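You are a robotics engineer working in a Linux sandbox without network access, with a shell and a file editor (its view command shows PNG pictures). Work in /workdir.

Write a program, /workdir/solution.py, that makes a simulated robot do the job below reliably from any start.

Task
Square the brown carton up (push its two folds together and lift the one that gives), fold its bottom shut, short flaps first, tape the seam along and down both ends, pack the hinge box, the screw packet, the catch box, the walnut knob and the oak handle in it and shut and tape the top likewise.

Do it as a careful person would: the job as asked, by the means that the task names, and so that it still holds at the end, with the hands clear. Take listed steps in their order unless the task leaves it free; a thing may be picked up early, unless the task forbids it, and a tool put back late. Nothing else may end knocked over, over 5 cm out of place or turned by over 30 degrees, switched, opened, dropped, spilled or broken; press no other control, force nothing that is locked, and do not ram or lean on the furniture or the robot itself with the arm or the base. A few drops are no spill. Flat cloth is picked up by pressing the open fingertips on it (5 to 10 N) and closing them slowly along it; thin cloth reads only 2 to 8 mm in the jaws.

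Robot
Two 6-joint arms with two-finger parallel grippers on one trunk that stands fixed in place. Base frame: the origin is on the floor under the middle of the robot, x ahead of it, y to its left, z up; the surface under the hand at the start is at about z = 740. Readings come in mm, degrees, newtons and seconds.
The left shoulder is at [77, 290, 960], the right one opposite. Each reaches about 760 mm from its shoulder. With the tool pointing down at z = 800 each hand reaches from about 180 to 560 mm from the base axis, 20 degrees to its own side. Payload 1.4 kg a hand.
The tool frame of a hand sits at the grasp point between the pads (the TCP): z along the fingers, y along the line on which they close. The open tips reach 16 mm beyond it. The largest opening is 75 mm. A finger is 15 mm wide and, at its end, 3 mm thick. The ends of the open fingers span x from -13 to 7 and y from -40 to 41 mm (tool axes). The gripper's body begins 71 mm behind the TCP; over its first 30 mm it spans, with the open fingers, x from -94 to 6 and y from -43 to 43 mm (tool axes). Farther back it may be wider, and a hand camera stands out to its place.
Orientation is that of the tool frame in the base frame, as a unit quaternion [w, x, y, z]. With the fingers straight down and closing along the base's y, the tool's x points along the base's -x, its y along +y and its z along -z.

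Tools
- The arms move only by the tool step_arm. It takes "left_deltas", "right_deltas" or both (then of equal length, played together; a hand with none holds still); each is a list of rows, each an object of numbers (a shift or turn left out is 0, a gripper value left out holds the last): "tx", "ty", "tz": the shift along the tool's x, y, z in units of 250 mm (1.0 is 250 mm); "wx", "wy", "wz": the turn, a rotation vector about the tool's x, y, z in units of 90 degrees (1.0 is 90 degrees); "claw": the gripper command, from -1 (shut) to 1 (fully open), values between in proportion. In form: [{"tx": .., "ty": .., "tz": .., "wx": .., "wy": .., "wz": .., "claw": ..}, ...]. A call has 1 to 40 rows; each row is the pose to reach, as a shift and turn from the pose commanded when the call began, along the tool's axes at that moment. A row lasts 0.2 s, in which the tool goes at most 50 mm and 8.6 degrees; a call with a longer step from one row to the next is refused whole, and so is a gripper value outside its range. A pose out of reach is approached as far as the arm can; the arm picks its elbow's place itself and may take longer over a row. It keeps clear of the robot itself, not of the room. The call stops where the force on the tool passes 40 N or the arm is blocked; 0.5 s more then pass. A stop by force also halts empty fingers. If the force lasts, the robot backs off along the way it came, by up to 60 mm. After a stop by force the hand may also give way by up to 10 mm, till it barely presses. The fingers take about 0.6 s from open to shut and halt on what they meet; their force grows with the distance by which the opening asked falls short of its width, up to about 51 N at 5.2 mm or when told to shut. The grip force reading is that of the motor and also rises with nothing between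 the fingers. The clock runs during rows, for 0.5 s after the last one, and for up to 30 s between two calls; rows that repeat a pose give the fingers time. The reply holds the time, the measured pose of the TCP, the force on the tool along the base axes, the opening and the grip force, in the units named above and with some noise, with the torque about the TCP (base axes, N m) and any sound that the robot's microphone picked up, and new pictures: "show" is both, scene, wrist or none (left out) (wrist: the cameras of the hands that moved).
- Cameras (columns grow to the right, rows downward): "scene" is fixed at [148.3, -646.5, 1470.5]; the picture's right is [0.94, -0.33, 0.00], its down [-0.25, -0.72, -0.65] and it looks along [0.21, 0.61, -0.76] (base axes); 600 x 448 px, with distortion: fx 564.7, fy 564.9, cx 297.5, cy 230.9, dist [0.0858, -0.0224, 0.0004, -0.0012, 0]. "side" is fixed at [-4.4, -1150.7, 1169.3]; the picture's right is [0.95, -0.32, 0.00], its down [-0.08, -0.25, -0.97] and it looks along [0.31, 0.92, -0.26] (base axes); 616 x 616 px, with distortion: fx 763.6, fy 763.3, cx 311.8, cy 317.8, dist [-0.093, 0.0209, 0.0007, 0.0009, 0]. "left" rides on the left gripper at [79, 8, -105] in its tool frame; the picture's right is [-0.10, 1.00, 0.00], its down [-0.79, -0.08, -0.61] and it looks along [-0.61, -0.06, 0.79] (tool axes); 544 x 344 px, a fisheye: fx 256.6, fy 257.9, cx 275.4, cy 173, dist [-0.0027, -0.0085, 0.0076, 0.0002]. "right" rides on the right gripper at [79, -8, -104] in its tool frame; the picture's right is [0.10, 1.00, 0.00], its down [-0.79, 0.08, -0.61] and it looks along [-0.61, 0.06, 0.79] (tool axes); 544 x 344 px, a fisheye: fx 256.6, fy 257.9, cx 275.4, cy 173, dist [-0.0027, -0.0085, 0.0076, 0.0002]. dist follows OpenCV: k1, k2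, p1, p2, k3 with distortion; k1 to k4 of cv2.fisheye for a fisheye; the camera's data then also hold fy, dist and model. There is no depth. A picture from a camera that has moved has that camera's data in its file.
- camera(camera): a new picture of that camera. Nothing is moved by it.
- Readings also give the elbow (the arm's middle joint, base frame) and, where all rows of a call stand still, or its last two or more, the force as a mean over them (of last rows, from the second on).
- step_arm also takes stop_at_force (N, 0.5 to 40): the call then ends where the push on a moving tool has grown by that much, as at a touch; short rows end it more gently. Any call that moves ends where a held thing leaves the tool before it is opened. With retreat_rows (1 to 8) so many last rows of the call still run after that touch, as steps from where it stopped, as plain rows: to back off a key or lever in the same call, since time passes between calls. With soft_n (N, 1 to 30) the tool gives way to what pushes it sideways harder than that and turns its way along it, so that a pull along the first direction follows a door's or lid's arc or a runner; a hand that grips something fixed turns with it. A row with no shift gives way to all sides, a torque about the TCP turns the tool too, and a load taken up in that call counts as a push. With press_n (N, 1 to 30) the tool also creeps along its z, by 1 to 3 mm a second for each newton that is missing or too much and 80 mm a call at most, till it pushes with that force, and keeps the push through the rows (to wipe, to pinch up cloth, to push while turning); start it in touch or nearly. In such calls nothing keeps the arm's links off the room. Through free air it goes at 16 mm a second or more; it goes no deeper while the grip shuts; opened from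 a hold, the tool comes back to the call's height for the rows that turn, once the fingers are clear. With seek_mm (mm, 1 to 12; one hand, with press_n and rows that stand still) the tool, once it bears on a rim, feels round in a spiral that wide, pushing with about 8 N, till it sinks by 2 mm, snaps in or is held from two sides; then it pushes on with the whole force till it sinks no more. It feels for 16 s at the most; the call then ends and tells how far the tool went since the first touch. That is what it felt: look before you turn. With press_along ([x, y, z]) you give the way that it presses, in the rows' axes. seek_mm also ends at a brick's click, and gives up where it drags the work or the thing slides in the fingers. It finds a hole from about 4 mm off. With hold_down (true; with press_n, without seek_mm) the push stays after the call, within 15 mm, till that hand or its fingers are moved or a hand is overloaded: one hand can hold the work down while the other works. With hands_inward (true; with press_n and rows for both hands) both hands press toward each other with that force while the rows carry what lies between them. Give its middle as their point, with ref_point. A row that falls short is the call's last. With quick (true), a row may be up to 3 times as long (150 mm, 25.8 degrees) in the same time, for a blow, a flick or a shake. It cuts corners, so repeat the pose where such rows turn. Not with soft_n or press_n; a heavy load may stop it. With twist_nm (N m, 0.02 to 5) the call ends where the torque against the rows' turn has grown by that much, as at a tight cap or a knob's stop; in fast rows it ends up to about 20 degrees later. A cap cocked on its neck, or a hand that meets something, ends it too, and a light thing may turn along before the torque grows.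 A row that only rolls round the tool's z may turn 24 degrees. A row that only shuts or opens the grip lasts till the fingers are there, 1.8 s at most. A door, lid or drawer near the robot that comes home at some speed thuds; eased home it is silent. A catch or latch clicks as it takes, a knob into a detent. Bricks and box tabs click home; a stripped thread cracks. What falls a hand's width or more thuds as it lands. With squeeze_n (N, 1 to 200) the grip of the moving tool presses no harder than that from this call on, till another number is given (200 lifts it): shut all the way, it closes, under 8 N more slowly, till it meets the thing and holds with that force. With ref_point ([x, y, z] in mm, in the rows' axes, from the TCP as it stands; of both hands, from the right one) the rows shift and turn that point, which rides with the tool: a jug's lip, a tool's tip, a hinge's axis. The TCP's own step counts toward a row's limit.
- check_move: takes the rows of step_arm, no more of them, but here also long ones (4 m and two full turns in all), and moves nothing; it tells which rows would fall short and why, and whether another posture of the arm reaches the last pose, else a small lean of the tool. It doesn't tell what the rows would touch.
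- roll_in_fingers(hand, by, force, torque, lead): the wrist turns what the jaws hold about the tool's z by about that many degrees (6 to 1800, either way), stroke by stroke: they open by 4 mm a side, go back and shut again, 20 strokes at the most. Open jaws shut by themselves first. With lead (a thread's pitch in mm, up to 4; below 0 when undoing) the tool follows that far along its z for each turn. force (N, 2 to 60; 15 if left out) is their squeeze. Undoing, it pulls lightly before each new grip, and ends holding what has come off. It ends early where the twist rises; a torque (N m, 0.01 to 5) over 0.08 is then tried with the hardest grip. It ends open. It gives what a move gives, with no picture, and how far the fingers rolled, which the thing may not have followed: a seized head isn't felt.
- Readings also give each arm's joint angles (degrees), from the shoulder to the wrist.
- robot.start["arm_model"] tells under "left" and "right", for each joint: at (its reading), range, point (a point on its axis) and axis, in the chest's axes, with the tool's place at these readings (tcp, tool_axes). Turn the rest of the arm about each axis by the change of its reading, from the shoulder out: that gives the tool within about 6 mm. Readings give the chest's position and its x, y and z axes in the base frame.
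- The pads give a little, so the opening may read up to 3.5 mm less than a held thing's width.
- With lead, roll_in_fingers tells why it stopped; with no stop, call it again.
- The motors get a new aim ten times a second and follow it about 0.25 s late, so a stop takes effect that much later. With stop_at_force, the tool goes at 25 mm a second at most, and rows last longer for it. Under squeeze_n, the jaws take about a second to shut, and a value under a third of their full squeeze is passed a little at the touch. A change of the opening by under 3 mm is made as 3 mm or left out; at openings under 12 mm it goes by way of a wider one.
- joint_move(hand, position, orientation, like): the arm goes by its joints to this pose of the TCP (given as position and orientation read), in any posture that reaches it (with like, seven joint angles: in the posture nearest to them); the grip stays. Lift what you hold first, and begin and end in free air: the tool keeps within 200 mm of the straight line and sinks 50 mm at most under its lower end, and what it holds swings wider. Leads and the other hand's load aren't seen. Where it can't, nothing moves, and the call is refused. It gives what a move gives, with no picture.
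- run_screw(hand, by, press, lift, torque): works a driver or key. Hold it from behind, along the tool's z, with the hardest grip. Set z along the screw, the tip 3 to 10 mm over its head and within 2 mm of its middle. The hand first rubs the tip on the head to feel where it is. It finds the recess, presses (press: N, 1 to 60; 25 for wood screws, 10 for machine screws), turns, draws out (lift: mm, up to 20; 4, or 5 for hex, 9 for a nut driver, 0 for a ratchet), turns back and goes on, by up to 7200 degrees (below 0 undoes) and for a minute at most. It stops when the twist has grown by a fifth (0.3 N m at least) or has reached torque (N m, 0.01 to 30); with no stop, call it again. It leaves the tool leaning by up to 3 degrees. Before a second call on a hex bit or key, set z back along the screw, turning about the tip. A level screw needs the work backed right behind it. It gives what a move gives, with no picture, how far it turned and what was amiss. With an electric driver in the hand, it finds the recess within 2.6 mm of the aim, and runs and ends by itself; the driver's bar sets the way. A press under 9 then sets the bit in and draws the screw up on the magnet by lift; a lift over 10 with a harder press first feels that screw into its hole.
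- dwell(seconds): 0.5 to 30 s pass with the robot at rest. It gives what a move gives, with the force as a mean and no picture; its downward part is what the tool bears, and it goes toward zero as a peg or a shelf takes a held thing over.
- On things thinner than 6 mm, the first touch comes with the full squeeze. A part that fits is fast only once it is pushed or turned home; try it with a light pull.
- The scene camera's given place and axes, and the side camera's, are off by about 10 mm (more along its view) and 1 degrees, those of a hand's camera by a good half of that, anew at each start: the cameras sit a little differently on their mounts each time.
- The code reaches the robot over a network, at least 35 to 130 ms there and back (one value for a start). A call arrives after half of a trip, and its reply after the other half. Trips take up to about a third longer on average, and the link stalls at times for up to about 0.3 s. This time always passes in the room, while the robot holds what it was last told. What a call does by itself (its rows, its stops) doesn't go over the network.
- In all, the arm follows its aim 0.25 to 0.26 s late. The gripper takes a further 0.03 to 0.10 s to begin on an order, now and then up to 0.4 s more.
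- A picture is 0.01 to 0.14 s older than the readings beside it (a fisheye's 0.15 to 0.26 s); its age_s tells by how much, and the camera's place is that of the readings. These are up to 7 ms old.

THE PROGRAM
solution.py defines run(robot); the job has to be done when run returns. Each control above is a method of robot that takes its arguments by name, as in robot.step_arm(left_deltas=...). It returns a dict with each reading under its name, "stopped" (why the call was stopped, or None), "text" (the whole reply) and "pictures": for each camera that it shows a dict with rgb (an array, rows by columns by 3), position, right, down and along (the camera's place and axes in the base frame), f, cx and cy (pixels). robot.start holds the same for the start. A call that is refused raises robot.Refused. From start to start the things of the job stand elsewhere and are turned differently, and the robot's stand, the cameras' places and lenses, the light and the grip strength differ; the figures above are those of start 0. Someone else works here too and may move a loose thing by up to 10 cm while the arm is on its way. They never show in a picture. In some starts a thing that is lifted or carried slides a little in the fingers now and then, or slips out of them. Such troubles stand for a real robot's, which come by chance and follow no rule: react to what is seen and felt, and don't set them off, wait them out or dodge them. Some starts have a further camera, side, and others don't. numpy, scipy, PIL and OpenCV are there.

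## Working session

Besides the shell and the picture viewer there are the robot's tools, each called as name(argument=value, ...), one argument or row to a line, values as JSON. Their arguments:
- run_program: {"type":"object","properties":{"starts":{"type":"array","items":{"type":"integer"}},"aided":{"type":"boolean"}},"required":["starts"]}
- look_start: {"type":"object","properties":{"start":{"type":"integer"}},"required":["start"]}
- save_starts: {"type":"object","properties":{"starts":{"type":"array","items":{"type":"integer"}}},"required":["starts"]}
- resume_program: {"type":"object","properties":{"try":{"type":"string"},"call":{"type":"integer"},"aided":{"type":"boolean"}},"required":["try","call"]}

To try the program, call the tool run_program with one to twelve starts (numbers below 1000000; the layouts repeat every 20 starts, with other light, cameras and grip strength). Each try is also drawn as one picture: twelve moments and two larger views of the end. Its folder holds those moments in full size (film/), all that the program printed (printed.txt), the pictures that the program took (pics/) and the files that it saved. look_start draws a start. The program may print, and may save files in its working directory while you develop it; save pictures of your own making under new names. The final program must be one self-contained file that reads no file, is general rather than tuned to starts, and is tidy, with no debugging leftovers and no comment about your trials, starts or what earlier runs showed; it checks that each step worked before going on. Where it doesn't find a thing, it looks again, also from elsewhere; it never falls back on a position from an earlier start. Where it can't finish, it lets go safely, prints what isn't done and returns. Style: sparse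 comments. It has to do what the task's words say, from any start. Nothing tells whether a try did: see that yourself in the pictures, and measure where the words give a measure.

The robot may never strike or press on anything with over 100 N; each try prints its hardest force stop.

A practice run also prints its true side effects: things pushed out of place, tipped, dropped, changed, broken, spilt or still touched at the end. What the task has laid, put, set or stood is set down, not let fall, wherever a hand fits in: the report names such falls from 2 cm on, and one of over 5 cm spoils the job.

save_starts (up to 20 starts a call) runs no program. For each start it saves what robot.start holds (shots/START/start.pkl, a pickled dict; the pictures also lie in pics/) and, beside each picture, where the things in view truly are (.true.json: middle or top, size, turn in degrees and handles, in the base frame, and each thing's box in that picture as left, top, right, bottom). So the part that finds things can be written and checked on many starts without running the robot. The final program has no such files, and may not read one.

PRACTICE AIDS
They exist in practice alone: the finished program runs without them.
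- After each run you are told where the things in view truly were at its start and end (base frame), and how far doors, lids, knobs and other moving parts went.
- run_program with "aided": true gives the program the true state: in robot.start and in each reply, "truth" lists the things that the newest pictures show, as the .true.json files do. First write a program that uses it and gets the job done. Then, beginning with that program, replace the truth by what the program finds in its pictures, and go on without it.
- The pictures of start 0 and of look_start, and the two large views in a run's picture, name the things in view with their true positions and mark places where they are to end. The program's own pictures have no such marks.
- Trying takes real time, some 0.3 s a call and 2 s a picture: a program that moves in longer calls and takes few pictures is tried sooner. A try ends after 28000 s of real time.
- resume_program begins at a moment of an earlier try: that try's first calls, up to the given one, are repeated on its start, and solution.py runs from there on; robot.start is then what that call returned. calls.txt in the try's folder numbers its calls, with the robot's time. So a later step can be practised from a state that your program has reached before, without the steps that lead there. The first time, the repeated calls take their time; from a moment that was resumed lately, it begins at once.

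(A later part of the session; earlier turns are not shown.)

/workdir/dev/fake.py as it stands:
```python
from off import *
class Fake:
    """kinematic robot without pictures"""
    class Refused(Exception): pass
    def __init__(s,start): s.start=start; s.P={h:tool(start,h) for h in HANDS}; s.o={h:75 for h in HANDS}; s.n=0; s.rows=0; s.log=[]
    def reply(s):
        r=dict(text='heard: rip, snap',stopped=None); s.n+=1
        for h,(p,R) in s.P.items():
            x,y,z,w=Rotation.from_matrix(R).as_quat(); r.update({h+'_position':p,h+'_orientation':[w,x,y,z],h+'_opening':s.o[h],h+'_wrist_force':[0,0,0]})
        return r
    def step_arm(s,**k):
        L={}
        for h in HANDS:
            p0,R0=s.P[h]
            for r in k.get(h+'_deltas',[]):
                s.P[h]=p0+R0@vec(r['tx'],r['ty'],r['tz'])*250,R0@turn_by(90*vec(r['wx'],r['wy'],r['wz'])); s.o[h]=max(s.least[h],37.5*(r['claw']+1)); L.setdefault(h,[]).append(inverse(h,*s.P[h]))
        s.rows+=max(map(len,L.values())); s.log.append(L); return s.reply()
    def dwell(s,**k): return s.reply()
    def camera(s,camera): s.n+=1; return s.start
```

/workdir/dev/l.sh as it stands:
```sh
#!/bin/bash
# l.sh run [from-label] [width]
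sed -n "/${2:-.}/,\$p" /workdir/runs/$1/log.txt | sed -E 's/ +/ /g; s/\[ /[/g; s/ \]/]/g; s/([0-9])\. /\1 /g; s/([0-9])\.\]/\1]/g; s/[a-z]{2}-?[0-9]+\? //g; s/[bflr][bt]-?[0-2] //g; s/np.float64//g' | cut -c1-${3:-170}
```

View /workdir/v/m.png

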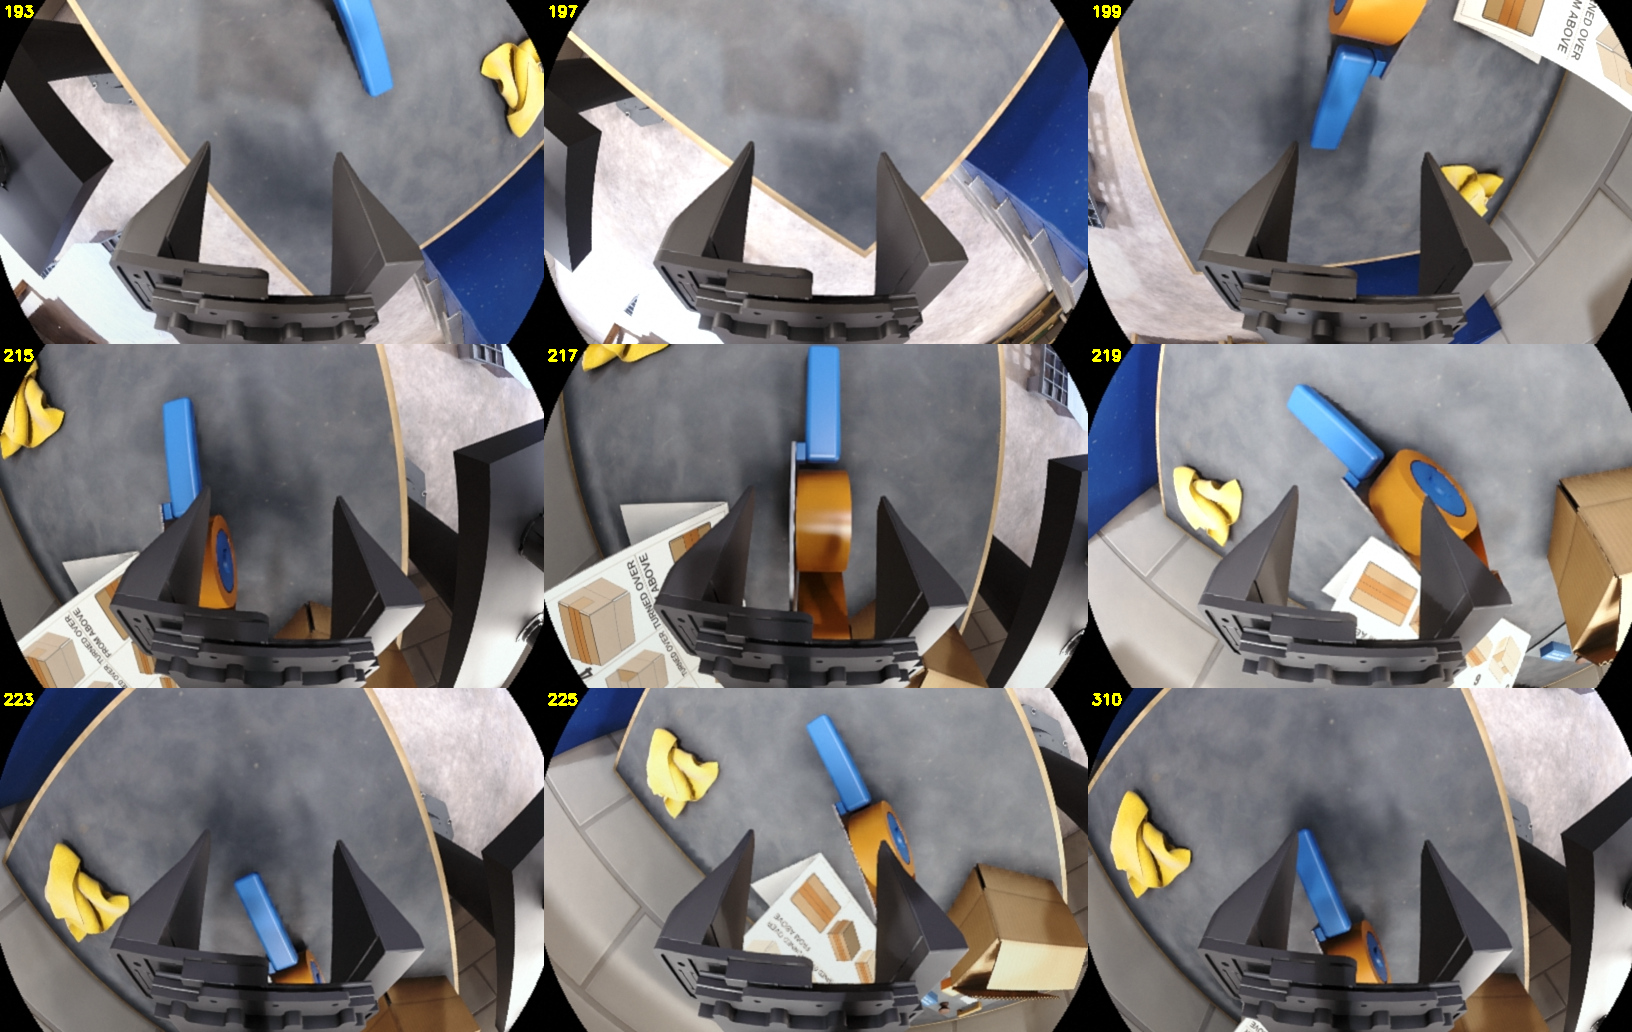

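```bash
cd /workdir && cat src/50_rig.py src/10_geometry.py src/20_arm.py
```

```text
# ---------------------------------------------------------------- moving the arms

class Aim(NamedTuple):
    """Where a point of the tool (the fingertips, or `at` in tool axes) truly is to be, and how hard it pushes."""

    point: np.ndarray
    axes: np.ndarray
    opening: float
    push: np.ndarray = np.zeros(3)
    at: np.ndarray = TIP * Z

    @property
    def tcp(self):
        return self.point - self.axes @ self.at

    def moved(self, shift):
        return self._replace(point=self.point + shift, push=0 * Z)

    def backed(self, distance):
        return self.moved(-distance * self.axes[:, 2])


class Load(NamedTuple):
    """What a hand holds: its width in the jaws, its weight and centre, and spheres that cover it (tool axes)."""

    width: float
    weight: float = 0
    centre: np.ndarray = np.zeros(3)
    balls: np.ndarray = np.zeros((0, 4))


def turn_between(a, b):
    return np.degrees(Rotation.from_matrix(b @ a.T).as_rotvec())


class Rig:
    """The two arms, commanded in true coordinates and kept clear of known obstacles."""

    def __init__(self, robot):
        self.robot = robot
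        self.calibration = Calibration()
        self.pose, self.joints, self.opening, self.force = {}, {}, {}, {}
        self.read(robot.start)
        self.command = dict(self.pose)
        self.asked = dict(self.opening)
        self.last = dict.fromkeys(HANDS)
        self.load = dict.fromkeys(HANDS)
        self.adrift = set()
        self.random = np.random.default_rng(0)
        self.room = {"table": [solid(0 * Z, -2e3, 2e3, -2e3, 2e3, -500, 0)],
                     "body": [solid(0 * Z, -300, 169, -500, 500, -500, 126), solid(0 * Z, -70, -20, -25, 25, 0, 900)]}

    def read(self, reply):
        for hand in HANDS:
            if hand + "_position" in reply:
                w, *xyz = reply[hand + "_orientation"]
                self.pose[hand] = vec(*reply[hand + "_position"]), Rotation.from_quat([*xyz, w]).as_matrix()
                self.joints[hand] = inverse(hand, *self.pose[hand])
                self.opening[hand] = reply[hand + "_opening"]
                self.force[hand] = vec(*reply[hand + "_wrist_force"])

    def look(self, name, lens=None):
        lens = lens or self.robot.camera(camera=name)["pictures"][name]
        return View(name, lens, self.joints, dict(self.opening), self.calibration)

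    def wait(self, seconds):
        self.read(self.robot.dwell(seconds=seconds))

    def posture(self, hand, aim):
        return inverse(hand, aim.tcp - self.calibration.arm(hand)[1], aim.axes)

    def aim_at(self, hand, q, opening):
        p, R = forward(hand, q)
        return Aim(p + self.calibration.arm(hand)[1] + TIP * R[:, 2], R, opening)

    def where(self, hand, at=TIP * Z):
        """The hand's true pose, from the readings."""
        q = self.joints[hand]
        lag = q - inverse(hand, *self.command[hand])
        outer = np.sign(lag) * np.maximum(abs(lag) - 0.3, 0) / SERVO_GIVE
        aim = self.aim_at(hand, q + self.calibration.arm(hand)[0] + sag(hand, q, outer), self.asked[hand])
        return aim._replace(point=aim.tcp + aim.axes @ at, at=at)

    def servo_angles(self, hand, aim, load):
        """The joint angles to ask for so that the soft arm ends at the aim."""
        q = self.posture(hand, aim)
        outer = torques(hand, q, aim.point, -aim.push) if aim.push.any() else 0
        if load:
            outer = outer + torques(hand, q, aim.tcp + aim.axes @ load.centre, -load.weight * Z)
        return q - self.calibration.arm(hand)[0] - sag(hand, q, outer) - SERVO_GIVE * outer

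    def order(self, hand, aim):
        q = self.servo_angles(hand, aim, self.load[hand])
        if joint_margin(q) < -4:
            raise Failed(f"a pose is out of the {hand} arm's reach")
        return forward(hand, np.clip(q, LIMITS[0] + 4.2, LIMITS[1] - 4.2))

    def glide(self, step=12, spin=5, rest=2, squeeze=None, **paths):
        """Move one or both hands straight from aim to aim, in step with each other; gives the replies' text."""
        paths = {hand: [path] if isinstance(path, Aim) else path for hand, path in paths.items()}
        tracks = {hand: [] for hand in paths}
        now = {hand: self.last[hand] or self.where(hand) for hand in paths}
        for leg in zip(*paths.values()):
            rows = 1
            for hand, aim in zip(paths, leg):
                (p0, R0), (p1, R1) = (tracks[hand] or [self.command[hand]])[-1][:2], self.order(hand, aim)
                rows = max(rows, int(np.ceil(max(norm(p1 - p0) / step, norm(turn_between(R0, R1)) / spin))))
            for hand, aim in zip(paths, leg):
                old = now[hand]
                start, swing = old.tcp + old.axes @ aim.at, turn_between(old.axes, aim.axes)
                for t in np.arange(1, rows + 1) / rows:
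                    between = aim._replace(point=start + t * (aim.point - start), axes=turn_by(t * swing) @ old.axes,
                                           push=old.push + t * (aim.push - old.push))
                    tracks[hand].append((*self.order(hand, between), aim.opening))
                now[hand] = aim
        self.last.update(dict.fromkeys(paths))
        text = self.play({hand: track + track[-1:] * rest for hand, track in tracks.items()}, squeeze)
        self.last.update(now)
        return text

    def play(self, tracks, squeeze=None):
        """Run rows of poses and openings. A stop for a thing that left the fingers counts only if the load is gone."""
        text = ""
        while any(tracks.values()):
            tracks = self.bridged(tracks)
            heard, stop = self.send({hand: track[:40] for hand, track in tracks.items()}, squeeze)
            text, done = text + heard, 40
            if stop:
                if "left the tool" not in stop:
                    raise Failed(f"a move ended early: {stop}")
                self.send({hand: [(*self.pose[hand], self.asked[hand])] * 5 for hand in tracks if self.load[hand]})
                done = int(re.search(r"\d+", stop + " 40").group())
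            tracks = {hand: track[done:] or track[-1:] * bool(stop) for hand, track in tracks.items()}
        return text

    def bridged(self, tracks):
        """The tracks, led into by short steps from the poses last commanded."""
        gaps = {hand: (track[0][0] - self.command[hand][0], turn_between(self.command[hand][1], track[0][1]))
                for hand, track in tracks.items()}
        count = 1 + int(max(max(norm(shift) / 44, norm(swing) / 8) for shift, swing in gaps.values()))
        return {hand: [(self.command[hand][0] + t * shift, turn_by(t * swing) @ self.command[hand][1], tracks[hand][0][2])
                       for t in np.arange(1, count) / count] + tracks[hand] for hand, (shift, swing) in gaps.items()}

    def send(self, tracks, squeeze=None):
        if not tracks:
            return "", None
        arguments = {"squeeze_n": squeeze} if squeeze else {}
        for hand, track in tracks.items():
            p0, R0 = self.command[hand]
            rows = [np.r_[R0.T @ (p - p0) / 250, R0.T @ turn_between(R0, R) / 90, np.clip(width / 37.5 - 1, -1, 1)]
                    for p, R, width in track]
            arguments[hand + "_deltas"] = [dict(zip("tx ty tz wx wy wz claw".split(), row.tolist())) for row in rows]
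        try:
            reply = self.robot.step_arm(**arguments)
        except self.robot.Refused as refusal:
            raise Failed(f"a move was refused: {refusal}") from None
        self.read(reply)
        stop = reply["stopped"] or ("out of reach" if "short by" in reply["text"] else None)
        for hand, track in tracks.items():
            *self.command[hand], self.asked[hand] = track[-1]
        for hand in HANDS if reply["stopped"] else tracks if stop else ():
            self.command[hand], self.last[hand] = self.pose[hand], None
            self.adrift.add(hand)
        for hand, load in self.load.items():
            if load and self.opening[hand] < 0.4 * load.width:
                self.load[hand] = None
                raise Slipped(f"what the {hand} hand held slipped out")
        return reply["text"], stop

    def grip(self, hand, opening, squeeze=None):
        self.glide(rest=4, squeeze=squeeze, **{hand: (self.last[hand] or self.where(hand))._replace(opening=opening)})
        return self.opening[hand]

    def release(self, hand, opening):
        self.load[hand] = None
        self.grip(hand, opening)

    def settle(self, force=3, **aims):
        """Lower the hands till they bear on something; gives the aims at those heights."""
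        for _ in range(8):
            self.glide(step=5, **{hand: aim._replace(push=-force * Z) for hand, aim in aims.items()})
            drops = {hand: aim.point[2] - self.where(hand, aim.at).point[2] for hand, aim in aims.items()}
            aims = {hand: aim.moved(-drops[hand] * Z) for hand, aim in aims.items()}
            if max(drops.values()) < 1:
                return aims
        raise Failed("no surface was felt")

    def spheres(self, hand, q, opening, load=None):
        centres, radii = balls(hand, q, opening), BALL_RADII
        if load:
            p, R = forward(hand, q)
            centres, radii = np.vstack([p + load.balls[:, :3] @ R.T, centres]), np.r_[load.balls[:, 3], radii]
        return centres + self.calibration.arm(hand)[1], radii

    def obstacles(self, *without):
        return [part for name, parts in self.room.items() if name not in without for part in parts]

    def clearance(self, hand, q, opening, solids, load=None, other=None):
        centres, radii = self.spheres(hand, q, opening, load)
        own = norm(centres[:-10, None] - centres[-5:]) - radii[:-10, None] - radii[-5:]
        gaps = distances(centres[:-3], solids)
        if other is not None:
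            gaps = np.minimum(gaps, (norm(centres[:-3, None] - other[0]) - other[1]).min(axis=1) - 6)
        return min((gaps - radii[:-3]).min(), own.min() + 6)

    def ease(self, hand, aim, solids, load=None, other=None):
        """Room to spare at an aim, in mm, a degree short of a joint's limit counting as 2 mm."""
        q = self.posture(hand, aim)
        spare = 2 * (joint_margin(self.servo_angles(hand, aim, load)) - 4)
        return spare if spare < -30 else min(spare, self.clearance(hand, q, aim.opening, solids, load, other))

    def other_arm(self, hand):
        other = HANDS[hand == "left"]
        return self.spheres(other, self.posture(other, self.where(other)), self.opening[other], self.load[other])

    def route(self, hand, goal, opening):
        """Joint waypoints to a posture that keep clear of the room and the other arm."""
        start, solids, other = self.posture(hand, self.where(hand)), self.obstacles(), self.other_arm(hand)
        lever = vec(8, 8, 7, 4, 4, 3)

        def gap(q):
            return self.clearance(hand, q, opening, solids, self.load[hand], other)

        ends = [(start, gap(start) - 2), (goal, gap(goal) - 2)]

        def free(a, b):
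            count = int(norm((b - a) * lever) / 14) + 2
            for t in self.random.permutation(np.arange(1, count + 1)) / count:
                q = a + t * (b - a)
                if gap(q) < min(16, *[room + 0.1 * norm((q - end) * lever) for end, room in ends]):
                    return False
            return True

        def nearby(q, reach):
            change = reach * (self.random.normal(size=6) * vec(1, 0.7, 0.7, 1, 1, 1) - vec(0, 1, 0.3, 0.5, 0, 0))
            return np.clip(q + change, LIMITS[0] + 10, LIMITS[1] - 10)

        if free(start, goal):
            return [start, goal]
        onward, back = [[start]], [[goal]]
        for attempt in range(900):
            grown, facing = (onward, back) if attempt % 2 else (back, onward)
            branch = grown[self.random.integers(len(grown)) if attempt > 120 else 0]
            q = nearby(branch[-1], min(3 + attempt / 8, self.random.uniform(4, 25)))
            if free(branch[-1], q):
                grown.append(branch + [q])
                for twig in sorted(facing, key=lambda twig: norm((twig[-1] - q) * lever))[:6]:
                    if free(q, twig[-1]):
                        way = grown[-1] + twig[::-1]
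                        return way if attempt % 2 else way[::-1]
        raise Failed(f"no clear way for the {hand} arm")

    def travel(self, **aims):
        """Take each hand through free air to its aim, one after the other."""
        for hand, aim in aims.items():
            way = self.route(hand, self.posture(hand, aim), max(aim.opening, self.opening[hand]))
            postures = [a + t * (b - a) for a, b in zip(way, way[1:])
                        for t in np.linspace(0, 1, int(abs(b - a).max() / 9) + 2)[1:]]
            path = [self.aim_at(hand, q, aim.opening) for q in postures[:-1]] + [aim]
            self.glide(step=30 if self.load[hand] else 42, spin=7.5, rest=3, **{hand: path})
            if hand in self.adrift:
                self.anchor(hand)

    def anchor(self, hand):
        """After a move that ended early, make the commanded pose known again."""
        p, R = self.command[hand]
        x, y, z, w = Rotation.from_matrix(R).as_quat().tolist()
        try:
            self.read(self.robot.joint_move(hand=hand, position=p.tolist(), orientation=[w, x, y, z]))
            self.adrift.discard(hand)
        except self.robot.Refused:
            pass
"""Square a flat carton up, tape its bottom, pack five fittings and tape its top (mm, degrees, N)."""
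import collections
import functools
import itertools
import re
from typing import NamedTuple

import cv2
import numpy as np
from scipy.spatial.transform import Rotation

X, Y, Z = np.eye(3)
HANDS = ("left", "right")
TABLE = 740
CORNERS = np.array(list(itertools.product((0, 1), repeat=3)), float)
CUBE_FACES = np.array([[0, 1, 3, 2], [4, 5, 7, 6], [0, 1, 5, 4], [2, 3, 7, 6], [0, 2, 6, 4], [1, 3, 7, 5]])


class Failed(Exception):
    """A step did not work."""


class Slipped(Failed):
    """A hand has lost what it held."""


def vec(*values):
    return np.array(values, float)


def norm(v):
    return np.linalg.norm(v, axis=-1)


def wrap(angle, period=360):
    return (angle + period / 2) % period - period / 2


def azimuth(v):
    return np.degrees(np.arctan2(v[1], v[0]))


def heading(angle):
    """Level unit vectors along an azimuth and to its left."""
    c, s = np.cos(np.radians(angle)), np.sin(np.radians(angle))
    return vec(c, s, 0), vec(-s, c, 0)


def turn(axis, angle):
    x, y, z = axis
    k = np.array([[0, -z, y], [z, 0, -x], [-y, x, 0]])
    angle = np.radians(angle)
    return np.eye(3) + np.sin(angle) * k + (1 - np.cos(angle)) * k @ k


def turn_by(rotvec):
    angle = norm(rotvec)
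    return turn(rotvec / angle, angle) if angle > 1e-9 else np.eye(3)


def lean(az, tilt, roll=0):
    """Tool axes with the fingers leaning from straight down toward an azimuth, camera underneath at roll 0."""
    return turn(Z, az) @ turn(Y, 180 - tilt) @ turn(Z, roll)


def block(x0, x1, y0, y1, z0, z1):
    return (vec(x0, y0, z0) + CORNERS * vec(x1 - x0, y1 - y0, z1 - z0))[CUBE_FACES]


# ---------------------------------------------------------------- arm kinematics

SHOULDER = {"left": vec(60, 300, 960), "right": vec(60, -300, 960)}
UPPER, FORE, WRIST, FORE_BEND = 264, 252.2, 74, 13.76
GRASP_POINT = vec(44, 0, 166.3)
TIP = 16
LIMITS = np.array([[-140, -88, 22, -88, -88, -118], [140, 118, 175, 88, 88, 118]], float)
FLANGE = np.array([[0, 0, 1], [0, 1, 0], [-1, 0, 0]], float)


def chain(hand, q):
    """TCP, tool axes, and a point on each joint's axis with its direction."""
    out, side = heading(q[0])
    angles = np.radians([q[1], q[1] + q[2] - FORE_BEND, q[1] + q[2] + q[3]])
    links = vec(UPPER, FORE, WRIST)[:, None] * (np.sin(angles)[:, None] * out + np.cos(angles)[:, None] * Z)
    points = SHOULDER[hand] + np.cumsum([0 * out, 20 * out, *links, 0 * out], axis=0)
    pitched = turn(Z, q[0]) @ turn(Y, q[1] + q[2] + q[3] - 90)
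    R = pitched @ turn(Z, q[4]) @ turn(X, q[5]) @ FLANGE
    return points[4] + R @ GRASP_POINT, R, points, np.array([Z, side, side, side, pitched[:, 2], R[:, 2]])


def forward(hand, q):
    return chain(hand, q)[:2]


def inverse(hand, p, R):
    """Joint angles for a pose; beyond reach the elbow angle runs on below its limit."""
    w = p - R @ GRASP_POINT - SHOULDER[hand]
    az = azimuth(w)
    m = turn(Z, -az) @ R @ FLANGE.T
    pitch = np.arctan2(-m[2, 0], m[0, 0])
    r, z = np.hypot(w[0], w[1]) - 20 - WRIST * np.cos(pitch), w[2] + WRIST * np.sin(pitch)
    excess = max(0, np.hypot(r, z) - (UPPER + FORE - 1))
    d = max(np.hypot(r, z) - excess, 20)
    lift = np.degrees(np.arctan2(r, z) - np.arccos((UPPER ** 2 + d * d - FORE ** 2) / (2 * UPPER * d)))
    elbow = 180 + FORE_BEND - np.degrees(np.arccos((UPPER ** 2 + FORE ** 2 - d * d) / (2 * UPPER * FORE)))
    return vec(az, lift, elbow - excess, wrap(np.degrees(pitch) + 90 - lift - elbow),
               np.degrees(np.arcsin(np.clip(m[1, 0], -1, 1))), np.degrees(np.arctan2(-m[1, 2], m[1, 1])))


def joint_margin(q):
    return min((q - LIMITS[0]).min(), (LIMITS[1] - q).min())


FINGER_BALLS = np.array([[0, 2, 12, 4], [-5, 4, -10, 9], [-15, 7, -34, 14], [-48, 5, -48, 12], [-4, 13, -61, 10],
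                         [-80, 6, -66, 13]], float)
HAND_BALLS = np.array([[-12, 26, -88, 17], [-12, -26, -88, 17], [-75, 26, -88, 17], [-75, -26, -88, 17],
                       [-40, 0, -130, 30], [82, 0, -114, 17]], float)
ARM_RADII = vec(35, 37, 52, 35, 35, 35, 55, 42, 42, 42, 55, 50)
BALL_RADII = np.r_[FINGER_BALLS[:, 3], FINGER_BALLS[:, 3], HAND_BALLS[:, 3], ARM_RADII]


def balls(hand, q, opening):
    """Centres of spheres that cover an arm, from the fingertips to its foot."""
    p, R, points, axes = chain(hand, q)
    finger = FINGER_BALLS[:, :3] + opening / 2 * Y
    t = vec(0, 0.25, 0.5, 0.75)[:, None]
    return np.vstack([p + np.vstack([finger, finger * (1, -1, 1), HAND_BALLS[:, :3]]) @ R.T,
                      points[4] + 10 * axes[4], points[4] + 66 * axes[4], points[3] + t * (points[2] - points[3]),
                      points[2] + t * (points[1] - points[2]), points[1], points[0] - 60 * Z])


SERVO_GIVE = np.degrees(1 / vec(320, 380, 330, 13.5, 13.5, 11))
GEAR_GIVE = vec(0.04, 0.04, 0.06, 0.3, 0.3, 0.3)
GEAR_PLAY = vec(0.08, 0, 0, 0.1, 0.1, 0.1)


def torques(hand, q, point, force):
    _, _, points, axes = chain(hand, q)
    return np.cross(axes, point - points) @ force / 1000


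def sag(hand, q, outer=0):
    """How far the joints yield beyond their encoders to the arm's weight and to outer torques."""
    _, R, points, axes = chain(hand, q)
    centres = np.array([(points[1] + points[2]) / 2, (points[2] + points[3]) / 2, (points[3] + points[4]) / 2,
                        points[4] + 20 * R[:, 2], points[4] + R @ vec(10, 0, 80)])
    weights = np.triu(np.ones((6, 5)), -1) * vec(12, 9, 4.5, 4, 7)
    moments = np.einsum("jm,jmk->jk", weights, centres - points[:, None]) / 1000
    torque = outer + axes[:, 1] * moments[:, 0] - axes[:, 0] * moments[:, 1]
    return GEAR_GIVE * torque + GEAR_PLAY * np.tanh(torque / 0.1)
```

```bash
cd /workdir && cat src/40_fit.py; grep -n "def cue" -A32 src/30_view.py; for r in runs/07[0-9]_*; do grep -H "slipped out" $r/log.txt | cut -c1-190; done
```

```text
# ---------------------------------------------------------------- fitting shapes to outlines

SLACK_SPREAD = vec(0.12, 0.05, 0.05, 0.25, 0.25, 0.5)
BLOOM = 0.3


def outline(view, pose, faces, count, margin=0):
    """Which rim points of the faces lie on their common outline, with pixels and outward normals."""
    points = rim_points(faces, count)[:, :, 1:]
    sides = (np.roll(faces, -1, 1) - faces)[:, :, None]
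    pixels = project(view.lens, pose, points).reshape(-1, 2)
    along = project(view.lens, pose, points + 0.01 * sides).reshape(-1, 2) - pixels
    normals = along[:, ::-1] * (1, -1) / (norm(along)[:, None] + 1e-9)
    mask = np.float32(silhouette(view.lens, pose, faces, margin))
    step = sample(mask, pixels + margin - 2.2 * normals, np.nan) - sample(mask, pixels + margin + 2.2 * normals, np.nan)
    index = np.flatnonzero(abs(step) > 0.8)
    return index, pixels[index], (normals * np.sign(step)[:, None])[index]


def rim_of(faces, count):
    return rim_points(faces, count)[:, :, 1:].reshape(-1, 3)


def search(shape, state, views, cues, span, step, turns=(0,), count=5):
    """The shift and turn of a shape (x, y, yaw, ...) that best sets it off from its background, and that contrast."""
    line = np.arange(-(span // step), span // step + 1) * step
    shifts = np.stack(np.meshgrid(line, line, [0.0]), -1).reshape(-1, 1, 3)
    trials = np.array(state, float) + np.outer(turns, np.arange(len(state)) == 2)
    totals, seen = np.zeros((2, len(trials), len(shifts)))
    poses = [view.pose for view in views]
    for number, faces in enumerate(map(shape, trials)):
        for view, pose, cue in zip(views, poses, cues):
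            index, pixels, normals = outline(view, pose, faces, count, 150)
            if len(index) < 4:
                continue
            points = rim_of(faces, count)[index]
            out = rays(view.lens, pose, pixels + normals) - rays(view.lens, pose, pixels)
            out *= max(step, 3) / norm(out)[:, None]
            inner, outer = (sample(cue, project(view.lens, pose, points + side * out + shifts), np.nan)
                            for side in (-1, 1))
            totals[number] += np.nansum(np.clip(inner - outer, -1, 1), axis=1)
            seen[number] += np.isfinite(inner - outer).sum(axis=1)
    scores = totals / np.maximum(seen, max(0.8 * seen.max(), 4 * count))
    number, shift = np.unravel_index(scores.argmax(), scores.shape)
    trials[number, :2] += shifts[shift, 0, :2]
    return trials[number], scores.max()


def edges(view, cue, faces, count, reach):
    """Where the cue drops across the outline: rim point numbers, pixels, normals, and how many were looked for."""
    index, pixels, normals = outline(view, view.pose, faces, count)
    if not len(index):
        return index, pixels, normals, 0
    steps = np.arange(-reach - 1.5, reach + 1.6, 0.5)
    profile = sample(cue, pixels[:, None] + steps[:, None] * normals[:, None], np.nan)
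    steps = steps[3:-3]
    drop = profile[:, :-6] - profile[:, 6:]
    visible = np.isfinite(drop[:, abs(steps) <= 3]).all(axis=1)
    drop = np.nan_to_num(drop) * (1 - 0.3 * (steps / reach) ** 2)
    peak = drop.max(axis=1, keepdims=True)
    weight = np.maximum(drop - 0.6 * peak, 0) * (abs(steps - steps[drop.argmax(axis=1)][:, None]) < 2.6) + 1e-9
    found = pixels + normals * (weight @ steps / weight.sum(axis=1) - BLOOM)[:, None]
    good = visible & (peak[:, 0] > 0.18)
    return index[good], found[good], normals[good], visible.sum()


def slopes(function, size, step=0.02):
    value = function(np.zeros(size))
    return value, np.array([(function(step * unit) - value) / step for unit in np.eye(size)]).T


def fit(shape, state, spread, views, cues, reaches=(8, 6, 4, 3, 3), count=12, starts=None, calibrate=False):
    """Least squares of a shape's state on its outlines; gives it with the share of the outline that agrees."""
    prior, state = np.array(state, float), np.array(state, float)
    calibration, size = views[0].calibration, len(prior)
    spreads = np.r_[spread, calibration.spread, np.tile(SLACK_SPREAD, len(views))]
    for view in views:
        view.slack = np.zeros(6)
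    for reach in reaches:
        offset = np.r_[state - prior, calibration.values * calibrate, np.ravel([view.slack for view in views])]
        normal, gradient = np.diag(spreads ** -2.0), offset / spreads ** 2
        agreeing = wanted = 0
        for number, (view, cue) in enumerate(zip(views, cues)):
            index, found, normals, visible = edges(view, cue, shape(starts[number] if starts else state), count, reach)
            wanted += visible
            if len(index) < 4:
                continue
            pose, points = view.pose, rim_of(shape(state), count)[index]

            def misses(pose, points):
                return ((project(view.lens, pose, points) - found) * normals).sum(axis=1)

            jacobian = np.zeros((len(index), len(spreads)))
            miss, jacobian[:, :size] = slopes(lambda d: misses(pose, rim_of(shape(state + d), count)[index]), size)
            if calibrate:
                part = jacobian[:, size:][:, calibration.PART[view.name]]
                part[:] = slopes(lambda d: misses(calibration.camera(view, d), points), part.shape[1])[1]
            if view.name in HANDS:
                part = jacobian[:, size + len(calibration.values) + 6 * number:][:, :6]
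                part[:] = slopes(lambda d: misses(calibration.camera(view, slack=d), points), 6)[1]
            weight = 3 / count / (1 + (miss / (60 if starts else reach / 3)) ** 2)
            normal += jacobian.T @ (jacobian * weight[:, None])
            gradient += jacobian.T @ (weight * miss)
            agreeing += (abs(miss) < 2).sum()
        change = -np.linalg.solve(normal, gradient)
        state += change[:size]
        calibration.values += change[size:][:len(calibration.values)]
        for view, slack in zip(views, change[-6 * len(views):].reshape(-1, 6)):
            view.slack = view.slack + slack
        starts = None
    return state, agreeing / max(wanted, 2 * count)
151:    def cue(self, kind, shaded=False):
152-        """How much each pixel looks like a kind of surface, up to 1; NaN where the robot is in the way."""
153-        r, g, b = np.moveaxis(self.tones, -1, 0)
154-        warm, light = (r - b) / (0.2 + 0.5 * self.headroom), r / self.headroom
155-        value = {"card": lambda: 0.8 * (np.maximum(warm, 0) + np.clip(light, -0.3, 1)),
156-                 "blue": lambda: -1.2 * warm,
157-                 "white": lambda: 1.3 * np.minimum(r, b) / self.headroom - np.maximum(warm - 0.25, 0),
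158-                 "orange": lambda: np.minimum(1.2 * warm + 0.5 * np.minimum(light, 3 * warm), 1.5 + 4 * r),
159-                 "oak": lambda: warm - 0.25 if shaded else self.cue("orange"),
160-                 "walnut": lambda: np.minimum((r - g) / 0.22, 1.3 - 3 * light)}[kind]()
161-        lowest = -4 if shaded and kind == "white" else 0
162-        return np.where(self.clear, np.clip(value, lowest, 1), np.nan).astype(np.float32)
163-
164-
165-def find_mount(views):
166-    """How far a hand's camera sits off its given place, from the fingertips: they stay dark in all its pictures."""
167-    view = views[0]
168-    nominal = (view.place, view.axes)
169-    tips = np.array([[5, side * (view.openings[view.name] / 2 + 1.8), TIP] for side in (-1, 1)])
170-    level = np.max([np.float32(other.lens["rgb"]) @ np.float32([1.5, 0, -1]) for other in views], axis=0)
171-    rows, columns = np.mgrid[-8:15, -14:15]
172-    wedge = np.clip(np.min([rows + 0.7, 2 + 0.27 * rows - columns, 1.7 + 0.66 * rows + columns], axis=0), 0, 1)
173-    seen = []
174-    for (u, v), template in zip(np.int32(project(view.lens, nominal, tips)) - 50, (wedge, wedge[:, ::-1])):
175-        patch = level[v:v + 100, u:u + 100]
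176-        patch = np.log(np.clip(patch, 40, np.percentile(patch, 60)))
177-        match = cv2.resize(cv2.matchTemplate(patch, np.float32(-template), cv2.TM_CCOEFF_NORMED), None, None, 3, 3,
178-                           cv2.INTER_CUBIC)
179-        _, likeness, _, corner = cv2.minMaxLoc(match)
180-        if likeness < 0.7:
181-            raise Failed("the fingertips were not found in the hand camera")
182-        seen.append((vec(*corner) - 1) / 3 + (u + 14, v + 8.5))
183-    shift = np.zeros(3)
runs/070_start2/log.txt:337 FAILED END what the left hand held slipped out [('work', 1724), ('recover', 1706), ('let_go', 1699), ('settle', 698), ('glide', 656), ('play', 682)]
runs/071_start28/log.txt:410 FAILED tape the top what the right hand held slipped out [('tape', 1692), ('travel', 821), ('glide', 682), ('play', 690), ('send', 728)]
runs/073_start16/log.txt:245 FAILED turn the top up what the left hand held slipped out [('upend', 1534), ('glide', 682), ('play', 691), ('send', 732)]
runs/073_start18/log.txt:190 FAILED tape the bottom what the right hand held slipped out [('tape', 1706), ('lay_tape', 1668), ('travel', 825), ('glide', 682), ('play', 691), ('send', 732)]
runs/073_start25/log.txt:566 FAILED tape the bottom what the right hand held slipped out [('tape', 1706), ('lay_tape', 1668), ('travel', 825), ('glide', 682), ('play', 691), ('send', 732)]
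runs/075_start16/log.txt:305 FAILED turn the top up what the left hand held slipped out [('upend', 1555), ('glide', 678), ('play', 687), ('send', 728)]
runs/075_start18/log.txt:331 FAILED pack the oak handle what the left hand held slipped out [('pack', 1839), ('pick', 1827), ('glide', 678), ('play', 687), ('send', 728)]
runs/079_start45/log.txt:332 FAILED pack the catch box what the left hand held slipped out [('pack', 1881), ('approach', 1332), ('travel', 824), ('glide', 681), ('play', 695), ('send', 731)]
runs/079_start57/log.txt:177 FAILED tape the bottom what the right hand held slipped out [('tape', 1770), ('start_tape', 1712), ('travel', 824), ('glide', 681), ('play', 690), ('send', 731)]
```

```bash
cd /workdir && ls runs | grep -E '^0(6|7)' | tr '\n' ' '; echo; grep -H -E "right hand held slipped" runs/0[0-6]*/log.txt | cut -c1-150; for r in 071_start28 073_start18 073_start25; do echo == $r; grep -A7 "right hand held slipped" runs/$r/log.txt | grep -E " gun " | cut -c1-110; grep -B1 "right hand held slipped" runs/$r/log.txt | head -1| cut -c1-100; done; grep -c "left the tool" runs/07*/log.txt | grep -v ":0"; for r in runs/079*; do echo $r; grep -E "^[0-9]+ tape \[|FAILED" $r/log.txt | head -6 | cut -c1-220; done
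```

```text
060_start1 062_start2 062_start21 062_start5 062_start8 063_start8 064_start0 064_start1 064_start4 064_start7 065_start10 065_start2 065_start3 065_start4 065_start6 065_start8 066_start1 067_start1 068_start10 068_start2 068_start3 068_start4 069_start1 070_start0 070_start10 070_start2 070_start3 070_start4 071_start25 071_start26 071_start28 071_start29 071_start33 071_start34 071_start39 071_start4 072_start4 073_start11 073_start12 073_start15 073_start16 073_start17 073_start18 073_start25 073_start29 074_start11 075_start11 075_start15 075_start16 075_start17 075_start18 075_start25 075_start26 075_start39 076_start25 077_start25 078_start15 079_start40 079_start45 079_start48 079_start49 079_start53 079_start54 079_start57 079_start58 
== 071_start28
425 gun [ 484.7 -579.9   29.9] 0.75 0.93 | [482, -582, 769] 31 t0
428 gun [ 481.3 -585.6   29.2] 0.43 0.75 | [482, -582, 769] 31 t0
410   > heard: thud ; stopped in row 35 (right hand): the held thing left the tool; the commanded po
== 073_start18
206 gun [ 623.1 -444.    85.7] 0.96 0.89 | [512, -524, 858] 32 t0?
210 gun [ 628.5 -442.7   86.1] 0.98 0.86 | [630, -448, 769] 87 t0
210 ## turn the tape gun 730
190   > heard: thud ; stopped in row 25 (right hand): the held thing left the tool; the commanded po
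== 073_start25
586 gun [ 564.7 -720.5   42.1] 1.00 0.79 | [566, -719, 769] 37 t0
590 gun [ 562.7 -720.9   36.2] 0.83 0.70 | [566, -719, 769] 37 t0
590 ## turn the tape gun 2316
566   > stopped in row 6 (right hand): the held thing left the tool; the commanded pose is now the m
runs/070_start0/log.txt:1
runs/070_start2/log.txt:1
runs/071_start25/log.txt:1
runs/071_start28/log.txt:1
runs/071_start33/log.txt:1
runs/071_start34/log.txt:2
runs/071_start39/log.txt:1
runs/073_start16/log.txt:1
runs/073_start18/log.txt:2
runs/073_start25/log.txt:1
runs/073_start29/log.txt:2
runs/075_start11/log.txt:1
runs/075_start16/log.txt:1
runs/075_start17/log.txt:1
runs/075_start18/log.txt:1
runs/075_start26/log.txt:1
runs/075_start39/log.txt:1
runs/079_start45/log.txt:1
runs/079_start53/log.txt:1
runs/079_start54/log.txt:1
runs/079_start57/log.txt:1
runs/079_start40
227 tape [65.7 62.3 76.8 60.9 82.7 76.2 72.3 41.3]
457 tape [118.1 101.8  58.2  46.4  57.8  73.2  95.5  79.2]
runs/079_start45
217 tape [112.3 108.2  80.1  65.4  93.8  79.7  82.3  68.1]
283 FAILED pack the screw packet the screw packet is not between the fingers [('pack', 1871), ('pick', 1844)]
332 FAILED pack the catch box what the left hand held slipped out [('pack', 1881), ('approach', 1332), ('travel', 824), ('glide', 681), ('play', 695), ('send', 731)]
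497 tape [119.6 113.5  52.2  47.2  53.5  50.3  85.9  57.6]
runs/079_start48
214 tape [72.3 68.5 44.3 55.9 67.9 85.6 97.6 40.1]
459 tape [103.8  82.3  34.3  54.3  55.7  47.7  -8.3  58.2]
runs/079_start49
244 tape [116.8 112.5  74.5  79.5  87.2  85.8 119.9  25.1]
470 tape [116.  100.5  38.4  49.7  56.1  53.6  47.7  54.1]
runs/079_start53
70 FAILED square the carton a pose is out of the left arm's reach [('square', 1498), ('unlock', 1482), ('reach_folds', 1448), ('approach', 1332), ('travel', 824), ('glide', 670), ('order', 659)]
99 FAILED square the carton a pose is out of the left arm's reach [('square', 1498), ('unlock', 1482), ('reach_folds', 1448), ('approach', 1332), ('travel', 824), ('glide', 670), ('order', 659)]
300 tape [114.5 109.2 103.2 109.7 105.2 104.4  97.8  48.9]
429 FAILED pack the oak handle the oak handle is not between the fingers [('pack', 1871), ('pick', 1844)]
553 tape [116.1 104.2  74.5  78.3  77.9  72.5  55.2  55.3]
runs/079_start54
219 tape [114.5 111.9  59.4  88.8  87.3  57.9  64.   30.4]
454 tape [113.7 103.7  49.6  63.3  69.   70.6  49.7  55.8]
runs/079_start57
177 FAILED tape the bottom what the right hand held slipped out [('tape', 1770), ('start_tape', 1712), ('travel', 824), ('glide', 681), ('play', 690), ('send', 731)]
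201 FAILED find the carton again the tape gun was not found [('recover', 1958), ('find_gun', 1103)]
231 FAILED find the carton again the tape gun was not found [('recover', 1958), ('find_gun', 1103)]
263 FAILED turn the tape gun the tape gun was not found [('shift_gun', 1674), ('take_gun', 1635), ('find_gun', 1103)]
292 FAILED tape the bottom the tape gun was not found [('tape', 1767), ('take_gun', 1635), ('find_gun', 1103)]
324 FAILED tape the bottom the tape gun was not found [('tape', 1767), ('take_gun', 1635), ('find_gun', 1103)]
runs/079_start58
71 FAILED square the carton a pose is out of the left arm's reach [('square', 1498), ('unlock', 1482), ('reach_folds', 1448), ('approach', 1332), ('travel', 824), ('glide', 670), ('order', 659)]
101 FAILED square the carton a pose is out of the left arm's reach [('square', 1498), ('unlock', 1482), ('reach_folds', 1448), ('approach', 1332), ('travel', 824), ('glide', 670), ('order', 659)]
296 tape [ 64.8  61.3  85.2  92.3  75.1  89.3 100.8  54.3]
522 tape [88.3 73.4 75.8 88.4 92.6 88.3 71.8 62.1]
```

```bash
cd /workdir && dev/l.sh 079_start58 "square the" 150 | head -32; dev/l.sh 079_start53 "square the" 150 | head -12;  dev/l.sh 079_start45 "pack the screw" 150 | head -12; dev/l.sh 079_start53 "pack the oak" 150 | head -12; cat dev/dry.py
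```

```text
50 ## square the carton 146
55 flat [470.8 -145.6 -87.1] 0.94 | C[474, -147, 742] y-87 t0 lw2 rw2 
55 room to square -28.13
55 flat goal [440 -130 -104] 13.63
55 stances [(42, 0, 0, 14), (30, 15, 0, 10)]
60 still there 0.79 0.65
63 floor -2.23 0.98 [-3.5 3.7 5.3] [-0.4 0.7 3.5] 0.00 0.00
71 flat [448.8 -133 -106.4] 0.86 | C[451, -134, 742] y-106 t0 lw2 rw2 
71 FAILED square the carton a pose is out of the left arm's reach [('square', 1498), ('unlock', 1482), ('reach_folds', 1448), ('approach', 1332), ('tr
72 failed [[0.1, -0.3, -0.4], [-0.03, -0.03, -0.02], [0.6, 0.1, -0.6], [-0.01, 0.04, 0.01]] | C[451, -134, 742] y-106 t0 lw2 rw2 
72 ## find the carton again 201
74 identify | [433 -196.5] -106.4 | C[451, -134, 742] y-106 t0 lw2 rw2 
79 flat [448.4 -133.8 -106.1] 0.86 | C[451, -134, 742] y-106 t0 lw2 rw2 
79 ## square the carton 214
84 flat [448.5 -133.8 -106.3] 0.90 | C[451, -134, 742] y-106 t0 lw2 rw2 
84 room to square -31.58
84 flat goal [440 -130 -104] 13.63
84 stances [(30, 15, 0, 14), (30, 0, 0, 14)]
89 still there 0.76 0.63
93 floor -1.70 0.48 [-3.5 2.5 7.2] [-1.4 -0.5 4.8] 0.00 0.00
101 flat [449.1 -129.3 -105.7] 0.90 | C[452, -131, 742] y-106 t0? lw2 rw2 
101 FAILED square the carton a pose is out of the left arm's reach [('square', 1498), ('unlock', 1482), ('reach_folds', 1448), ('approach', 1332), ('t
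102 failed [[1.5, -0.8, -0.2], [-0.03, -0.04, 0.01], [-2.1, 0.5, -0.5], [-0.04, 0.0, 0.02]] | C[452, -131, 742] y-106 t0? lw2 rw2 
102 ## find the carton again 266
104 identify | [434.5 -193.5] -105.60111 | C[452, -131, 742] y-106 t0? lw2 rw2 
109 flat [448.9 -129.4 -105.7] 0.91 | C[452, -131, 742] y-106 t0? lw2 rw2 
109 ## square the carton 282
114 flat [448.8 -129.7 -105.7] 0.89 | C[452, -131, 742] y-106 t0? lw2 rw2 
114 room to square -23.90
114 flat goal [440 -130 -104] 13.63
114 stances [(30, 15, 0, 14), (30, 0, 0, 14)]
119 still there 0.80 0.65
49 ## square the carton 149
54 flat [474.8 -203.3 -105.6] 0.97 | C[477, -203, 742] y-105 t0 lw2 
54 room to square -112.82
54 flat goal [420 -190 -104] 13.63
54 stances [(42, 15, 0, 14), (30, 0, 0, 14)]
59 still there 0.86 0.82
62 floor -0.33 0.96 [-2.5 2.8 4.9] [-0.2 -0.7 5.9] 0.00 0.00
70 flat [437.2 -191.7 -108] 0.92 | C[439, -192, 742] y-108 t0? lw2 rw2 
70 FAILED square the carton a pose is out of the left arm's reach [('square', 1498), ('unlock', 1482), ('reach_folds', 1448), ('approach', 1332), ('tr
71 failed [[0.1, 0.0, -0.4], [0.0, 0.0, -0.01], [0.6, -0.3, 0.1], [0.01, 0.02, 0.0]] | C[439, -192, 742] y-108 t0? lw2 rw2 
71 ## find the carton again 211
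73 identify | [419 -254] -107.70111 | C[439, -192, 742] y-108 t0? lw2 rw2 
278 ## pack the screw packet 1017
278 grasp screw packet [61.2 12 0 0] 31.00
279 grasp screw packet [61.2 12 0 0] 31.00
281 close [270.8 244.2 61 9.3] 0.83 0.80 | [272, 243, 763] -119 t0
281 grasp screw packet [61 12 0 0] 33.49
283 held 0.00 [0.8 -1 0.4]
283 FAILED pack the screw packet the screw packet is not between the fingers [('pack', 1871), ('pick', 1844)]
284 failed [[0.8, -1.0, 0.4], [0.01, 0.03, -0.04], [0.2, -0.3, 0.3], [-0.03, -0.02, 0.0]] | C[477, -61, 790] y-45 t90 bb91 fb91 lb98 ft-4 lw88 
284 ## find the carton again 1040
296 identify (99, False, array([427., -115., -45., 1., -1., -2., -10., 1]), 0.97) | [430.5 -109.5] -45.0 | C[477, -61, 790] y-45 t90 bb91 rb96 ft-4 lw
296 room to work 5.20
296 ## find the screw packet 1072
424 ## pack the oak handle 1436
424 grasp oak handle [289.7 20 0 0] 30.17
425 grasp oak handle [289.7 20 0 0] 30.17
427 close [483.1 149.9 110.6 3.3] 0.95 1.00 | [484, 148, 760] -68 t0
427 grasp oak handle [290.6 20 0 0] 27.08
429 held 0.00 [0.1 0.7 -1.2]
429 FAILED pack the oak handle the oak handle is not between the fingers [('pack', 1871), ('pick', 1844)]
430 failed [[0.1, 0.7, -1.2], [0.04, -0.01, -0.02], [0.8, -1.3, -0.1], [-0.01, 0.0, 0.0]] | C[434, -43, 790] y-49 t90 bb90 fb90 lb93 rb90 ft-6 lw87 rw
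430 ## find the carton again 1453
441 identify (99, False, array([384., -89., -50., 1., -2., -1., -9., 0]), 0.87) | [386 -89] -49.2 | C[434, -43, 790] y-49 t90 bb90 rb90 ft-6 lw87 rw87
441 room to work 15.74
441 ## find the oak handle 1480
import sys; sys.path.insert(0,'/workdir/dev')
from fake import *
old=pickle.load(open('/workdir/dev/first.pkl','rb'))
GUN={0:(329,-476,-7),1:(438,-567,22),2:(519,-542,-1),3:(406,-487,-2),4:(340,-502,-18),5:(525,-449,9),6:(471,-483,24),7:(69,-518,-21),8:(443,-552,20),9:(443,-380,16),10:(459,-599,1),11:(516,-573,-15),12:(450,-476,18),15:(415,-527,-14),16:(389,-448,-3),17:(382,-483,-13),18:(512,-515,3),13:(580,-549,7),14:(382,-508,-1),19:(444,-561,-16)}
out=[]
def L(*a):
    if a[0] in('flat goal',): out.append(' '.join(f'{x:.0f}' if isinstance(x,float) else str(tuple(x)[:3]) if isinstance(x,Box) else str(x.round()) if isinstance(x,np.ndarray) else str(x)[:5] if isinstance(x,str) else str(x) for x in a))
import traceback
def FAIL(n,e): out.append(f'FAILED {n} {e} {[(f.name,f.lineno) for f in traceback.extract_tb(e.__traceback__)][1:4]}'); raise Failed('x')
sol.FAIL=FAIL; sol.MARK=lambda *a:None; Survey.tape_seen=lambda s,b:(True,True)
sol.LOG=L; sol.TAPE=sol.ITEMS=sol.PEEK=lambda *a:None
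Rig.settle=lambda s,force=3,**a:(s.glide(**a),a)[1]
Rig.look=lambda s,n,l=None: View(n,l,s.joints,dict(s.opening),s.calibration) if l else None
g0=Rig.grip
def grip(s,h,o,sq=None):
    s.robot.least[h]=0 if o else 22 if sq!=15 else s.robot.job.unpacked[0].size[1]; return g0(s,h,o,sq)
Rig.grip=grip
def find_box(s,form=None,guess=None):
    if form: s.expect(form,guess)
    s.all_views(placed(s.box,90*Z)); s.expect(s.form,s.box,4)
Survey.find_box=find_box; Survey.find_flat=lambda s:s.flat; Survey.find_gun=lambda s:s.gun
Survey.confirm_fitting=lambda s,f,st:st; Survey.confirm_carton=Survey.match_gun=Survey.match_fitting=lambda *a:True
l0=Job.lift_fold; Job.lift_fold=lambda *a:l0(*a) or True
h0=Job.hold_flaps_down
def hfd(s):
    try: h0(s)
    except Failed as e:
        if 'lie flat' not in str(e): raise
Job.hold_flaps_down=hfd
Job.roller=lambda s:s.box.local(s.rig.last['right'].point)-(9,0,0)
def find_again(s,f):
    a=s.rig.last['left']; out.append('askew '+f.name); s.fittings[f]=np.r_[a.backed(-45).point[:2],azimuth(a.axes[:,1])-90,8]; return f
Survey.find_again=find_again
def mkjob(i):
    r=Fake(start(i)[0]); J=r.job=Job(r); r.least=dict.fromkeys(HANDS,0); S=J.survey; S.flat,_,_,J.rig.calibration.values,T=old[i]; S.map_room([J.rig.look(n,r.start['pictures'][n]) for n in('scene','right','left')]); J.rig.calibration.values=np.zeros(30)
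    S.gun=vec(*GUN.get(i%20,(430,-520,5))); J.rig.room['gun']=gun_solids(S.gun)
    for F in FITTINGS: st=S.fittings[F]=vec(*T[F.name]['centre'][:2],T[F.name]['yaw'],8); J.rig.room[F.name]=[bounds(st,F.shape(st))]
    J.rig.room['board']=[solid(s,-62,62,-62,62,0,8) for s in S.fittings.values()]
    return J,r
if __name__=='__main__':
  for i in map(int,sys.argv[1:]):
    t=time.time(); J,r=mkjob(i); out.clear()
    try:
        n=''; J.work()
    except Failed as e:
        import traceback; out.append(f'FAILED {n} {e} {[(f.name,f.lineno) for f in traceback.extract_tb(e.__traceback__)][1:4]}')
    print(i,round(time.time()-t),'s',r.n,r.rows,'|',' | '.join(out).replace('. ',' ').replace('.]',']').replace('  ',' '))
```

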